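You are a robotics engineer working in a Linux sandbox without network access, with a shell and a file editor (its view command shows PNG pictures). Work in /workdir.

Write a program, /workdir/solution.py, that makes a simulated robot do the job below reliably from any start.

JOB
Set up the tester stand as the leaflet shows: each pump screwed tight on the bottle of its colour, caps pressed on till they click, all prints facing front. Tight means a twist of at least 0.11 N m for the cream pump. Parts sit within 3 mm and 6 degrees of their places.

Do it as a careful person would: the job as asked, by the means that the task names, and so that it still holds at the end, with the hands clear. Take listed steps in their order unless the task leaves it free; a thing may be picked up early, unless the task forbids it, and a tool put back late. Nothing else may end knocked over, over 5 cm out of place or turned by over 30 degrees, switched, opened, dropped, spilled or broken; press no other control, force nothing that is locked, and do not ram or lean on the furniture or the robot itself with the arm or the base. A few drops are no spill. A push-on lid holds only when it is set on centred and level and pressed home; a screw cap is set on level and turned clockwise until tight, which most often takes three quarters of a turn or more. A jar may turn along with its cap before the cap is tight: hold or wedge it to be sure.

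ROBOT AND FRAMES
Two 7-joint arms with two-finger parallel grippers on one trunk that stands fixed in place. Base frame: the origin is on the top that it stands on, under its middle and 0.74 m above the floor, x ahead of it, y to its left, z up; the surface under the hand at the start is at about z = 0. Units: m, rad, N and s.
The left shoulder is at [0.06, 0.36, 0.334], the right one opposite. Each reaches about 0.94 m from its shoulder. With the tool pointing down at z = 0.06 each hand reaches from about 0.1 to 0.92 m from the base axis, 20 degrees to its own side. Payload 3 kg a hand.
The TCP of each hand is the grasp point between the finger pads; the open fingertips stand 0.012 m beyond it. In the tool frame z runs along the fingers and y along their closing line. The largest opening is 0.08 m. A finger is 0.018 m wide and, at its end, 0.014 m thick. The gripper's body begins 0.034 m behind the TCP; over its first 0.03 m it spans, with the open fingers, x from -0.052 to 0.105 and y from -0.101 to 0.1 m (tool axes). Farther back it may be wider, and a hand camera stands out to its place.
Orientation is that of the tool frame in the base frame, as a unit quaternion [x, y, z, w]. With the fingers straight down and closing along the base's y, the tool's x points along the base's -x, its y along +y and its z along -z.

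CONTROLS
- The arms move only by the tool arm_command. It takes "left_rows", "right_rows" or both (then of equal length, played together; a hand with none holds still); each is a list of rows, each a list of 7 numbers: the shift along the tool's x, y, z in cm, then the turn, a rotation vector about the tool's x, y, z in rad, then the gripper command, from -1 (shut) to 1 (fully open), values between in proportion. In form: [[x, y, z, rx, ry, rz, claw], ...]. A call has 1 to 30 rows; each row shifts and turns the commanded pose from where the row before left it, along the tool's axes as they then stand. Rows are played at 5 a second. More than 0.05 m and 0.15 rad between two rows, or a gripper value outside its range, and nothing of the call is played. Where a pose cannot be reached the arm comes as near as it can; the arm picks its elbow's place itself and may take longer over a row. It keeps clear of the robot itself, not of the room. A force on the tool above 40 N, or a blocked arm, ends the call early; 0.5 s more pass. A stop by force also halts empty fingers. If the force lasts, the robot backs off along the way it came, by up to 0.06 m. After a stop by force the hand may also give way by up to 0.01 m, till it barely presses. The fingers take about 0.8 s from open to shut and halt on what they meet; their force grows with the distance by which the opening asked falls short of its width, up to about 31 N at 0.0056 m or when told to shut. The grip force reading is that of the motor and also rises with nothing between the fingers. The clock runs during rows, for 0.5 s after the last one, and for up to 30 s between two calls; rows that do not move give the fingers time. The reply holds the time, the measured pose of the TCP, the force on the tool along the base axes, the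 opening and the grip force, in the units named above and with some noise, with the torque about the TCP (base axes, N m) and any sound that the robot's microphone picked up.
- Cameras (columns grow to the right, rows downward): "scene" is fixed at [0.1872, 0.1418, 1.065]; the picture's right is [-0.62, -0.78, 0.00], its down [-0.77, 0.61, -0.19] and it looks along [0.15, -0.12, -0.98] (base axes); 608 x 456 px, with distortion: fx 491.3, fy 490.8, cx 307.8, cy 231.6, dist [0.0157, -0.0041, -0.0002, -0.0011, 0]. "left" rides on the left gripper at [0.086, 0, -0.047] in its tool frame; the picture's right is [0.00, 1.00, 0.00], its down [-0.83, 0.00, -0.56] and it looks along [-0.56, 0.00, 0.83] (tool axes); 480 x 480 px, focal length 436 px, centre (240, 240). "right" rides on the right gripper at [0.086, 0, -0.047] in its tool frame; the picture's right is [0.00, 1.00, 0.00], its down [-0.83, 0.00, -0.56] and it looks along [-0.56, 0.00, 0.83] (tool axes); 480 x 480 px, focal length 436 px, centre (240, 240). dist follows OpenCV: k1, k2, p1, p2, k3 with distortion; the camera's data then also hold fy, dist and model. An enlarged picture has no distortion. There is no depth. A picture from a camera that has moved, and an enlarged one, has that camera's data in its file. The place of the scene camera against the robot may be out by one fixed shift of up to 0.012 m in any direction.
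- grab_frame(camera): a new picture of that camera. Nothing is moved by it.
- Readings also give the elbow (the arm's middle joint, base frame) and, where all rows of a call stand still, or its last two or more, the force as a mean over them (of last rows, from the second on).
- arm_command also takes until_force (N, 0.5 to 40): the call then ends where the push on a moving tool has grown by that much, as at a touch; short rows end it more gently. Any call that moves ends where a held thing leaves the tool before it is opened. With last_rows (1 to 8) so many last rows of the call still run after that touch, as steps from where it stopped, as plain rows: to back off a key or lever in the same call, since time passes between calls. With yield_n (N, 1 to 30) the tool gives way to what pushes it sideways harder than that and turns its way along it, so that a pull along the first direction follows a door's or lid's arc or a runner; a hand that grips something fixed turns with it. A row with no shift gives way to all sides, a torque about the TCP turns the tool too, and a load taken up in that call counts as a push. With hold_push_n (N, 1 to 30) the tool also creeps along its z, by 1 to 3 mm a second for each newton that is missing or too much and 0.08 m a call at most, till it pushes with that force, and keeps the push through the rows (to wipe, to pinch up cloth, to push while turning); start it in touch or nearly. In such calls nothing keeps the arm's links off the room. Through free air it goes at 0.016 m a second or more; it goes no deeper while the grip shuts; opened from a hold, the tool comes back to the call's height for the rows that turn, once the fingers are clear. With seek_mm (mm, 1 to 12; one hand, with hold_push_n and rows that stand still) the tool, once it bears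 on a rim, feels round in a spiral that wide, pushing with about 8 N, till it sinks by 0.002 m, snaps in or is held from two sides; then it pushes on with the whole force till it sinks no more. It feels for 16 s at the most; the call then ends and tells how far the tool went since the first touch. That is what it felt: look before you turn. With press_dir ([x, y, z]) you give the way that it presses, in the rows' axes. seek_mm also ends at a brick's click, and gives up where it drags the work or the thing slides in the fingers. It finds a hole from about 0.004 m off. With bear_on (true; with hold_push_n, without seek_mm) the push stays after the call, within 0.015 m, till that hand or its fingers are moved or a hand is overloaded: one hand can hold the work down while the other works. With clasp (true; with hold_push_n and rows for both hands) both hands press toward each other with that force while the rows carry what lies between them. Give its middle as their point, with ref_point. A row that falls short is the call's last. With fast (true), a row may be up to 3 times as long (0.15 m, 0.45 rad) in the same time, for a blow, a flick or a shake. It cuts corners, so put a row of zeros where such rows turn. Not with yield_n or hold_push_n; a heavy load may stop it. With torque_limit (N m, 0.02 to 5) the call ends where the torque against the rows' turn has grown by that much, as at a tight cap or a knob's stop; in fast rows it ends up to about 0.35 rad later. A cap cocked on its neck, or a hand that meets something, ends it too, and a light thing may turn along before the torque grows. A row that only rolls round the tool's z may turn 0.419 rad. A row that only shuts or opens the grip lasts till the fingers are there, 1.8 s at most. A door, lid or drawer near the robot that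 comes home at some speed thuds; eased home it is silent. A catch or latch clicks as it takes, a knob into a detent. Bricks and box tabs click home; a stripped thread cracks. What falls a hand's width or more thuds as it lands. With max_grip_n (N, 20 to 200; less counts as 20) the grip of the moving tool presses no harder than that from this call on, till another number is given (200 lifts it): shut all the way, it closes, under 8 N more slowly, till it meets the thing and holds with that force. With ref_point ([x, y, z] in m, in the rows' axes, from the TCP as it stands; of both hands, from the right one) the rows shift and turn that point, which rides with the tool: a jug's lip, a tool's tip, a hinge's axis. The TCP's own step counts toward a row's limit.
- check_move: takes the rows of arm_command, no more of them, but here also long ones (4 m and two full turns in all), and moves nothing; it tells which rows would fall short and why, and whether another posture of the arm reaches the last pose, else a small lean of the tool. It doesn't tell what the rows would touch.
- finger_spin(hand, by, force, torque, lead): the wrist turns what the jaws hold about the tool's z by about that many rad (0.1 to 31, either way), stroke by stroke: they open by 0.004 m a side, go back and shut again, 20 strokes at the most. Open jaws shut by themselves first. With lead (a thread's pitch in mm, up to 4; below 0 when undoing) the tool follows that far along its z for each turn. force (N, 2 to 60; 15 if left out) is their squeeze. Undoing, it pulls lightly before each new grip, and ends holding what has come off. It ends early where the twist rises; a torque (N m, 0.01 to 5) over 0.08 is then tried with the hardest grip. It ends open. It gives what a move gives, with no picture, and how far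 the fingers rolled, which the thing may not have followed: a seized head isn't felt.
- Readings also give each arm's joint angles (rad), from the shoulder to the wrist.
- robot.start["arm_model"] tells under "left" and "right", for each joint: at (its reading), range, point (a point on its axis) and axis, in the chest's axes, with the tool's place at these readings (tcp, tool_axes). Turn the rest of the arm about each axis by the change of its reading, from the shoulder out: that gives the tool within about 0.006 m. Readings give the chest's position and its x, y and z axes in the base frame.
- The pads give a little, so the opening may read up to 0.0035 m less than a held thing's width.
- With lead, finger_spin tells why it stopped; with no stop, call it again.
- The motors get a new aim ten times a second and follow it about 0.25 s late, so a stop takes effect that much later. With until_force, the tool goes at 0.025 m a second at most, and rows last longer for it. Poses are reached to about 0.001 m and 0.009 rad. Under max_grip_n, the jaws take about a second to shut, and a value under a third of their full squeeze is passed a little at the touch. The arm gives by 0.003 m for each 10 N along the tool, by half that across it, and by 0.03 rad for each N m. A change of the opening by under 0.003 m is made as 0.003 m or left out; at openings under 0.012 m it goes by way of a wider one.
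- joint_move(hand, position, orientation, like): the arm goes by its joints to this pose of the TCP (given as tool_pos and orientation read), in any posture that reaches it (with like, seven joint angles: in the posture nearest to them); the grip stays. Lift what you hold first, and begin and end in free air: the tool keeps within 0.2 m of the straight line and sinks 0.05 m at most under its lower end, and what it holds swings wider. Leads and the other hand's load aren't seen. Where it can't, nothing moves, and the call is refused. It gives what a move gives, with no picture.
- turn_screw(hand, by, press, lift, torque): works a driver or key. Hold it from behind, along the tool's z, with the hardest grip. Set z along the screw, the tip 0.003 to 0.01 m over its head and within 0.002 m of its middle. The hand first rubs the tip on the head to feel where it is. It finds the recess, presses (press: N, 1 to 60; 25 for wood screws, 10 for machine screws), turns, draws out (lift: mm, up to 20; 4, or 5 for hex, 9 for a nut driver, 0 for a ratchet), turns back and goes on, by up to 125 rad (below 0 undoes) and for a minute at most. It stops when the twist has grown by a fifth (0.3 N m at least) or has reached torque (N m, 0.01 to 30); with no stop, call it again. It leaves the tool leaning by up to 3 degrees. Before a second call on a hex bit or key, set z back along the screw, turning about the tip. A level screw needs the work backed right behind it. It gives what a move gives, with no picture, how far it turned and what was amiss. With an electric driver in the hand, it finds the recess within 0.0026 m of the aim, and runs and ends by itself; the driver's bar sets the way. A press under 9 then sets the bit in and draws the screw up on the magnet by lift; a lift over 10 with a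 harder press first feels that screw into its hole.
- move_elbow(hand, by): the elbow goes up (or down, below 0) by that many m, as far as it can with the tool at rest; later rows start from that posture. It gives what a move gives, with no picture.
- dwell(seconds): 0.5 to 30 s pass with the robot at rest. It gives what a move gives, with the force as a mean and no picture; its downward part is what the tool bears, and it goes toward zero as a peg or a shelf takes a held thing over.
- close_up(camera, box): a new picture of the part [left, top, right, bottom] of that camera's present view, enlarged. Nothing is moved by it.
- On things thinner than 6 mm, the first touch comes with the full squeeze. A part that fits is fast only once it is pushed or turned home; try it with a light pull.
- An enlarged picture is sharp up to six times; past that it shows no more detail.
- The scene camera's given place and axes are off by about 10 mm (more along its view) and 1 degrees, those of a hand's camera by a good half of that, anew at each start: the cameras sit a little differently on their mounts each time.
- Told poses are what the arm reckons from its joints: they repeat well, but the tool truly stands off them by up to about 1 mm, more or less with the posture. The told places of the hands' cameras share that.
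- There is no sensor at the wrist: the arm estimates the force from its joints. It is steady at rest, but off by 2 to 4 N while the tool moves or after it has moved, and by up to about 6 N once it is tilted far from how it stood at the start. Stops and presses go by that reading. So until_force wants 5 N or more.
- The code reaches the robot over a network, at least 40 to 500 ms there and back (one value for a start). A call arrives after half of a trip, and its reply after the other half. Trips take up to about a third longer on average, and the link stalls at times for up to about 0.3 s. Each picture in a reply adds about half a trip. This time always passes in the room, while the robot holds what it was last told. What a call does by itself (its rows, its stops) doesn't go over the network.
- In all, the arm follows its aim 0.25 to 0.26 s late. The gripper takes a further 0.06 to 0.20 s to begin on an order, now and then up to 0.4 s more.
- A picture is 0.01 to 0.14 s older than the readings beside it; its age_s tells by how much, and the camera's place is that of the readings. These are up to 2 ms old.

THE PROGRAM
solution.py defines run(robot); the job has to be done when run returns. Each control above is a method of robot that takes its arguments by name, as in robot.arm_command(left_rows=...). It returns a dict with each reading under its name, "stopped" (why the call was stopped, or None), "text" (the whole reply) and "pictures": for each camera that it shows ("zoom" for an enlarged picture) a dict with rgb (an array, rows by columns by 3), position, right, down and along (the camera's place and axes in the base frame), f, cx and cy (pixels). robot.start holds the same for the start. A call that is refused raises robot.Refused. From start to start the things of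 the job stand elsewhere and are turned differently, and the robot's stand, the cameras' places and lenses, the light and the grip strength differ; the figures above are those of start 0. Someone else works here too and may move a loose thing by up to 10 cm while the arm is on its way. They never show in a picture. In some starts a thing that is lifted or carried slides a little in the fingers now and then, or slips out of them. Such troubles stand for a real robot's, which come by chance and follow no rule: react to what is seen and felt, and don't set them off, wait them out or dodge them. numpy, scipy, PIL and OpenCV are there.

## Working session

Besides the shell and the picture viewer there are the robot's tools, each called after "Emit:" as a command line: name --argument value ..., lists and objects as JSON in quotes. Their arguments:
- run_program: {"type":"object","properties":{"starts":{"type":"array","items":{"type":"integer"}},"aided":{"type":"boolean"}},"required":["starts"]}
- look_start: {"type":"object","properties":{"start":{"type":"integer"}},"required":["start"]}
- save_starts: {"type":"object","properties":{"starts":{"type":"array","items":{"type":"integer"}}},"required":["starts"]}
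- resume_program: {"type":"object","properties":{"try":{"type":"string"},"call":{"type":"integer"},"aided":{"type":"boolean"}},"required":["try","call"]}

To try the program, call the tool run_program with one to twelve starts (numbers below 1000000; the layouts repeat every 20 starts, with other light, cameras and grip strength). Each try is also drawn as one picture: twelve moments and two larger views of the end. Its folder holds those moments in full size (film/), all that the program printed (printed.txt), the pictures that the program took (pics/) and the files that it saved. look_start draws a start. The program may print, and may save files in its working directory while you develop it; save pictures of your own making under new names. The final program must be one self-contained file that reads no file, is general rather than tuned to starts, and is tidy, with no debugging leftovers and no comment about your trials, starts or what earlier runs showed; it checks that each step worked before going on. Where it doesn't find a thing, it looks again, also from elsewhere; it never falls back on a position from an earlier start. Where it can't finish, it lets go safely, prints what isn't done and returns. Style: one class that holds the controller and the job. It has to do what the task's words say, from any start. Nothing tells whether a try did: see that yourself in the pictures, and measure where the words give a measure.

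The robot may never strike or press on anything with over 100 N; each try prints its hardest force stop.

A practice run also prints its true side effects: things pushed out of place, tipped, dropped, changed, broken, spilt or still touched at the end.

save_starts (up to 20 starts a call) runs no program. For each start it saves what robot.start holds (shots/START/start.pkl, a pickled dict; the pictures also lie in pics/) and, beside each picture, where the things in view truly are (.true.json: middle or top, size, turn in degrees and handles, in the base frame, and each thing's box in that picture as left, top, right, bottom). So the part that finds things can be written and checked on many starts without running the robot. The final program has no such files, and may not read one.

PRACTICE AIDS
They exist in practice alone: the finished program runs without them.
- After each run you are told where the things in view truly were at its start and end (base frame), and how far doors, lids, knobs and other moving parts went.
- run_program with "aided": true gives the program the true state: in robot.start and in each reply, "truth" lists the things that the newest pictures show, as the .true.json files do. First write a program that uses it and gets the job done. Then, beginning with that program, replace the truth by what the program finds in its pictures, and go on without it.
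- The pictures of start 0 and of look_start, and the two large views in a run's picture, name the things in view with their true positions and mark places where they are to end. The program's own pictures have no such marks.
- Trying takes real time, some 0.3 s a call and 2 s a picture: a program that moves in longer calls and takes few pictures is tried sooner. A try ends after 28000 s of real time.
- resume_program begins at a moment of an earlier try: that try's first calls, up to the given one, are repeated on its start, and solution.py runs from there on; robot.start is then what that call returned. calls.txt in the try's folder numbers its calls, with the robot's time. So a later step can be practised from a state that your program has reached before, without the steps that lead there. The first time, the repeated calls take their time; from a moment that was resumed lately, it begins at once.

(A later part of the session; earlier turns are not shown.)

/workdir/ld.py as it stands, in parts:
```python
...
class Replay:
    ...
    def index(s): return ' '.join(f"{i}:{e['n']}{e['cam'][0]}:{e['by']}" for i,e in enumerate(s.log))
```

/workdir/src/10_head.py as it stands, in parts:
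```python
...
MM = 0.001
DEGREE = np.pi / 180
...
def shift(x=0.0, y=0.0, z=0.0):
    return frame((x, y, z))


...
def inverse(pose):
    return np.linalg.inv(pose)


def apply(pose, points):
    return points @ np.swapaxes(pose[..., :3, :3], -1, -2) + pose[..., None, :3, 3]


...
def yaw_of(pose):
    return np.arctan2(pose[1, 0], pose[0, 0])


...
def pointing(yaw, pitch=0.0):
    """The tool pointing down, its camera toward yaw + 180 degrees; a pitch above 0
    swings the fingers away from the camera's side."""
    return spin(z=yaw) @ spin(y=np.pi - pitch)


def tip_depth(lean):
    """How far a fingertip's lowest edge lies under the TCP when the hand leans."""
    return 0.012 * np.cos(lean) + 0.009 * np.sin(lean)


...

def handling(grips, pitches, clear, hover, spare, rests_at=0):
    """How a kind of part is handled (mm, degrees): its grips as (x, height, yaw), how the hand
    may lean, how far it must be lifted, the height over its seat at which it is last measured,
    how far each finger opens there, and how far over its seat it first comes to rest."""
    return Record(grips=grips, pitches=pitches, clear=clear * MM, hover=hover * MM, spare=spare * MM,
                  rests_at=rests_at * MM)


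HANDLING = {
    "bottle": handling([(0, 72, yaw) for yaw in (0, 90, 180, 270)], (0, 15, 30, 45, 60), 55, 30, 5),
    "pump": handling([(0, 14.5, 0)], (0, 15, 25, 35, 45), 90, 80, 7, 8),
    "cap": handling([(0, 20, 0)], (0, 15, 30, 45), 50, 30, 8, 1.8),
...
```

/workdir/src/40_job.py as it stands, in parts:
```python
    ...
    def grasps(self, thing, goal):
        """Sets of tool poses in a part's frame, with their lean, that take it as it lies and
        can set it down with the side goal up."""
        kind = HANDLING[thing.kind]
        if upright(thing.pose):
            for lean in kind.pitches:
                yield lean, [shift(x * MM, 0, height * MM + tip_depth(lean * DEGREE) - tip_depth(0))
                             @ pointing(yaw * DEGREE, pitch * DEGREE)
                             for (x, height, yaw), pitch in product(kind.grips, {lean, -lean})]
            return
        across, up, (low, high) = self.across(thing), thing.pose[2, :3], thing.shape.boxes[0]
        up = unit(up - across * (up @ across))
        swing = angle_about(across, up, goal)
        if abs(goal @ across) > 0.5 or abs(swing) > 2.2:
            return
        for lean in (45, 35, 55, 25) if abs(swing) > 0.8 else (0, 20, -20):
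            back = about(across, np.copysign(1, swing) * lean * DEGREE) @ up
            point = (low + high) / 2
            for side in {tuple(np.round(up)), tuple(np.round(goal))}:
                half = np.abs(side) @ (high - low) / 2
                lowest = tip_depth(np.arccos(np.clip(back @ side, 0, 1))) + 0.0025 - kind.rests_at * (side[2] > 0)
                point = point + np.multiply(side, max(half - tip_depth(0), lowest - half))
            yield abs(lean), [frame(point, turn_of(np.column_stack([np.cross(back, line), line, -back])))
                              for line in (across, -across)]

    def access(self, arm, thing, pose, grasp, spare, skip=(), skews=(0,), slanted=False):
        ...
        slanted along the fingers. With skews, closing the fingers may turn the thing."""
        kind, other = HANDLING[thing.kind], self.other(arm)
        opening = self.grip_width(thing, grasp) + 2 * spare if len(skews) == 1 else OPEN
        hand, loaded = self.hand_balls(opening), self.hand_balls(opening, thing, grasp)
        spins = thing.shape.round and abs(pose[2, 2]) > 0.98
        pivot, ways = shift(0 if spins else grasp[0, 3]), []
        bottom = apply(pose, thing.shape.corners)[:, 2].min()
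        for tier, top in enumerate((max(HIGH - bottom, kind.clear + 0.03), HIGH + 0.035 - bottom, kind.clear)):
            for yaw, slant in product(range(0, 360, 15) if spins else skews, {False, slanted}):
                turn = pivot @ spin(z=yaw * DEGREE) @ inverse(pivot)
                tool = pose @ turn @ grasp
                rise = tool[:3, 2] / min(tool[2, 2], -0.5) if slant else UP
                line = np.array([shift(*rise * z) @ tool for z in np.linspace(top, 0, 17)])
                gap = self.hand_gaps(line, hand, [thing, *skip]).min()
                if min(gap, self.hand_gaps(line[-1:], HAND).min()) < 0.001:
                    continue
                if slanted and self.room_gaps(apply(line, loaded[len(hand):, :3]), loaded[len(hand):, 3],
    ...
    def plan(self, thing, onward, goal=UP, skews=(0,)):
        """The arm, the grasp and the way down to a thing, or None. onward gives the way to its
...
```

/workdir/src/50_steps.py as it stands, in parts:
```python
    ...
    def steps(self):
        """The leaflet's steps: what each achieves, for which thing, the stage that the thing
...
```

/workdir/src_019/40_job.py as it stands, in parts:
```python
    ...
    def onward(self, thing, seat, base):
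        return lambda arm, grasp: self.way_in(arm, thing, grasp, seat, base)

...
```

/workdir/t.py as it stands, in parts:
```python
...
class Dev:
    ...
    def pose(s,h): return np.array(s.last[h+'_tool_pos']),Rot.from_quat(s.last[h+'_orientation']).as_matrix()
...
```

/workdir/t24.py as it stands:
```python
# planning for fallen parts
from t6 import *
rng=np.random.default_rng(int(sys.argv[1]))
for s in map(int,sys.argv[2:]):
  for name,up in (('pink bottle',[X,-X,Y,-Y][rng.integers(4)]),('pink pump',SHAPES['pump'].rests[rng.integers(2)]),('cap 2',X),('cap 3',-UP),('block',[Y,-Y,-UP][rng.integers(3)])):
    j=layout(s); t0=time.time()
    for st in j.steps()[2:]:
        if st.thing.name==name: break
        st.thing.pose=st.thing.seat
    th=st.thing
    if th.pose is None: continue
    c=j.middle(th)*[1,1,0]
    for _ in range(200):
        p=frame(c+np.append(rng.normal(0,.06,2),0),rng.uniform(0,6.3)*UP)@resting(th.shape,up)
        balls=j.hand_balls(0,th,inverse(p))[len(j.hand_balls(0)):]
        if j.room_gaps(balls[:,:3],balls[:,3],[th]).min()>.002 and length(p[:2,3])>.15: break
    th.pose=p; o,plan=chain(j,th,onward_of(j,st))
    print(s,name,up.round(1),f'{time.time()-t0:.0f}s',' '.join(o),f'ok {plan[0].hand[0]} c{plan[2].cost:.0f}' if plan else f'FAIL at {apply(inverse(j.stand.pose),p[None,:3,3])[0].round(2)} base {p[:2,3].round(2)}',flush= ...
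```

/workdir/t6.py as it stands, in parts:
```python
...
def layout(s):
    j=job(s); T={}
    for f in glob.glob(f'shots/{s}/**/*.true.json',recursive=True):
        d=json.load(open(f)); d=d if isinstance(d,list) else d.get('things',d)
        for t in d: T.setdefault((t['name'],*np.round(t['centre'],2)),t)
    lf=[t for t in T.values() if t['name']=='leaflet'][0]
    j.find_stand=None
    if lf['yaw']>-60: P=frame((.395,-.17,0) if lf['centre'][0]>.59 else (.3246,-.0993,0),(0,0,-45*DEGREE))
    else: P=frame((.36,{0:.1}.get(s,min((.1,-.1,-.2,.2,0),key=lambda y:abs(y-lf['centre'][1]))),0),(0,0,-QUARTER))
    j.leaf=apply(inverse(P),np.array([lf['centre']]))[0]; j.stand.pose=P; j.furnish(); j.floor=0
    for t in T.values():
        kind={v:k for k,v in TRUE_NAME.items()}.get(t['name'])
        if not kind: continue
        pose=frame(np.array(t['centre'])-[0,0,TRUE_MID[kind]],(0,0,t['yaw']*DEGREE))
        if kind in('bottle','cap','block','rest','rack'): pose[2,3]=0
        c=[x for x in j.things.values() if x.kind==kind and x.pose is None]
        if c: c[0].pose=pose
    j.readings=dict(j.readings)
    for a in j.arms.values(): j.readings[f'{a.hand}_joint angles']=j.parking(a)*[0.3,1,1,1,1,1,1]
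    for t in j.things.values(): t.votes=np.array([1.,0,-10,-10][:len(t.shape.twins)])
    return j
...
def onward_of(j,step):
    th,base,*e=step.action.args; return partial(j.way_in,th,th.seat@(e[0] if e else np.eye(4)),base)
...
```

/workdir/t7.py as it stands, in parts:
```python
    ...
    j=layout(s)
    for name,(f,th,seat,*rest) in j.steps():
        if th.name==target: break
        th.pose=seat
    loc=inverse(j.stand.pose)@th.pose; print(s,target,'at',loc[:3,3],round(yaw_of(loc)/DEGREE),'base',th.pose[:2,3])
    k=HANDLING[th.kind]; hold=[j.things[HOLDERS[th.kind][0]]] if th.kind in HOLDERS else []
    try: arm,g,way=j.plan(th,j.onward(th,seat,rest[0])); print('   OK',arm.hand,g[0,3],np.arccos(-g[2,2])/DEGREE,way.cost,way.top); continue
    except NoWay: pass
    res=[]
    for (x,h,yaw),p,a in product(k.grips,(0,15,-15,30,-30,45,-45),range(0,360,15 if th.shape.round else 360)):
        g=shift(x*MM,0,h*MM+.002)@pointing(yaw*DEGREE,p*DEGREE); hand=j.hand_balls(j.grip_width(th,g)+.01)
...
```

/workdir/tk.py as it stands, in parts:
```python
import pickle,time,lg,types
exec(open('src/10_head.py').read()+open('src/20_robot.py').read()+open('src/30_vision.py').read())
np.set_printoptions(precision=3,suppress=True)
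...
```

```bash
cd /workdir; sed -i 's/-QUARTER/-np.pi\/2/' t6.py; export OMP_NUM_THREADS=1 OPENBLAS_NUM_THREADS=1; (timeout 560 python t24.py 1 0 2 4 6 8 10 > o1.txt 2>&1 & timeout 560 python t24.py 2 1 3 5 7 9 11 > o2.txt 2>&1; wait); cat o1.txt o2.txt
```

```text
0 pink bottle [-1. -0. -0.] 3s l[0.0.1.]c1+1 ok r c1
0 pink pump [ 1.   0.  -0.3] 1s  FAIL at [0.3  0.2  0.02] base [ 0.56 -0.2 ]
0 cap 2 [1. 0. 0.] 3s  ok r c6
0 cap 3 [-0. -0. -1.] 50s l[-0.90.-0.3]c2+2 ok l c4
0 block [-0. -0. -1.] 13s r[-1.0.0.]c4+1 l[0.0.1.]c1+2 ok l c2
2 pink bottle [-0. -1. -0.] 0s  ok l c2
2 pink pump [1. 0. 0.] 10s l[1.0.0.]c5+3 ok l c4
2 cap 2 [1. 0. 0.] 19s l[1.0.0.]c3+2 ok l c2
2 cap 3 [-0. -0. -1.] 50s l[-0.90.-0.3]c2+4 ok l c2
2 block [0. 1. 0.] 23s l[0.1.0.]c4+2 l[-1.0.0.]c3+1 l[0.0.1.]c1+2 ok l c1
4 pink bottle [0. 1. 0.] 20s l[0.1.0.]c5+5 ok r c3
4 pink pump [ 1.   0.  -0.3] 1s  FAIL at [0.17 0.17 0.02] base [ 0.64 -0.17]
4 cap 2 [1. 0. 0.] 1s  ok r c2
4 cap 3 [-0. -0. -1.] 51s r[-0.90.-0.3]c2+2 ok r c2
4 block [-0. -0. -1.] 15s r[1.-0.-0.]c2+1 r[0.0.1.]c2+2 ok r c0
6 pink bottle [-0. -1. -0.] 4s l[0.-1.0.]c2+4 ok l c2
6 pink pump [ 1.   0.  -0.3] 1s  FAIL at [0.29 0.24 0.02] base [ 0.6  -0.19]
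6 cap 2 [1. 0. 0.] 1s  ok r c3
6 cap 3 [-0. -0. -1.] 45s r[-0.90.-0.3]c2+2 ok l c3
8 pink bottle [-1. -0. -0.] 4s r[0.0.1.]c3+1 ok r c0
8 pink pump [ 1.   0.  -0.3] 1s  FAIL at [0.18 0.03 0.02] base [ 0.54 -0.27]
8 cap 2 [1. 0. 0.] 1s  ok r c2
8 cap 3 [-0. -0. -1.] 49s r[-0.90.-0.3]c2+2 ok r c2
8 block [-0. -1. -0.] 13s r[1.0.-0.]c2+2 r[0.0.1.]c3+2 ok r c0
10 pink bottle [-1. -0. -0.] 3s  FAIL at [-0.34 -0.11  0.02] base [0.25 0.44]
10 pink pump [ 1.   0.  -0.3] 1s  FAIL at [0.2  0.2  0.02] base [ 0.56 -0.1 ]
10 cap 2 [1. 0. 0.] 1s  ok r c3
10 cap 3 [-0. -0. -1.] 48s l[-0.90.-0.3]c3+2 ok r c3
10 block [-0. -0. -1.] 13s r[1.-0.-0.]c6+3 l[0.0.1.]c1+2 ok l c1
1 pink bottle [-0. -1. -0.] 2s r[0.-1.0.]c2+2 ok r c2
1 pink pump [1. 0. 0.] 1s  FAIL at [0.26 0.3  0.01] base [ 0.66 -0.46]
1 cap 2 [1. 0. 0.] 6s r[1.0.0.]c4+2 ok l c3
1 cap 3 [-0. -0. -1.] 49s r[-0.90.-0.3]c2+2 ok r c2
1 block [0. 1. 0.] 11s r[1.-0.-0.]c3+2 r[0.0.1.]c0+2 ok l c1
3 pink bottle [-1. -0. -0.] 11s l[-1.0.0.]c4+2 l[0.0.1.]c1+0 ok l c2
3 pink pump [1. 0. 0.] 1s  FAIL at [0.2  0.17 0.01] base [0.53 0.  ]
3 cap 2 [1. 0. 0.] 1s  ok r c3
3 cap 3 [-0. -0. -1.] 50s l[-0.90.-0.3]c2+3 ok l c5
3 block [-0. -1. -0.] 27s r[-1.-0.0.]c3+2 r[0.0.1.]c5+3 ok r c3
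5 pink bottle [1. 0. 0.] 1s  ok l c3
5 pink pump [1. 0. 0.] 4s r[1.0.0.]c3+3 ok l c2
5 cap 2 [1. 0. 0.] 13s r[1.0.0.]c7+3 ok l c2
5 cap 3 [-0. -0. -1.] 61s r[-0.90.-0.3]c3+2 ok l c5
5 block [0. 1. 0.] 13s l[-1.0.0.]c3+2 r[0.0.1.]c1+3 ok r c1
7 pink bottle [1. 0. 0.] 2s  ok r c2
7 pink pump [ 1.   0.  -0.3] 1s  FAIL at [0.18 0.07 0.02] base [ 0.57 -0.25]
7 cap 2 [1. 0. 0.] 1s  ok r c4
7 cap 3 [-0. -0. -1.] 48s r[-0.90.-0.3]c2+3 ok r c2
7 block [-0. -0. -1.] 2s  FAIL at [-0.03  0.18  0.03] base [ 0.5  -0.03]
9 pink bottle [1. 0. 0.] 3s r[1.0.0.]c4+0 ok r c2
9 pink pump [1. 0. 0.] 1s  FAIL at [ 0.3  -0.04  0.01] base [ 0.51 -0.34]
9 cap 2 [1. 0. 0.] 1s  ok r c4
9 cap 3 [-0. -0. -1.] 50s r[-0.90.-0.3]c2+3 ok r c2
9 block [-0. -1. -0.] 2s  FAIL at [0.06 0.17 0.01] base [ 0.49 -0.02]
11 pink bottle [-1. -0. -0.] 2s l[0.0.1.]c3+4 ok l c1
11 pink pump [1. 0. 0.] 1s  FAIL at [0.11 0.14 0.01] base [0.5  0.09]
11 block [0. 1. 0.] 14s l[1.-0.-0.]c5+1 l[0.0.1.]c3+3 ok l c1
```

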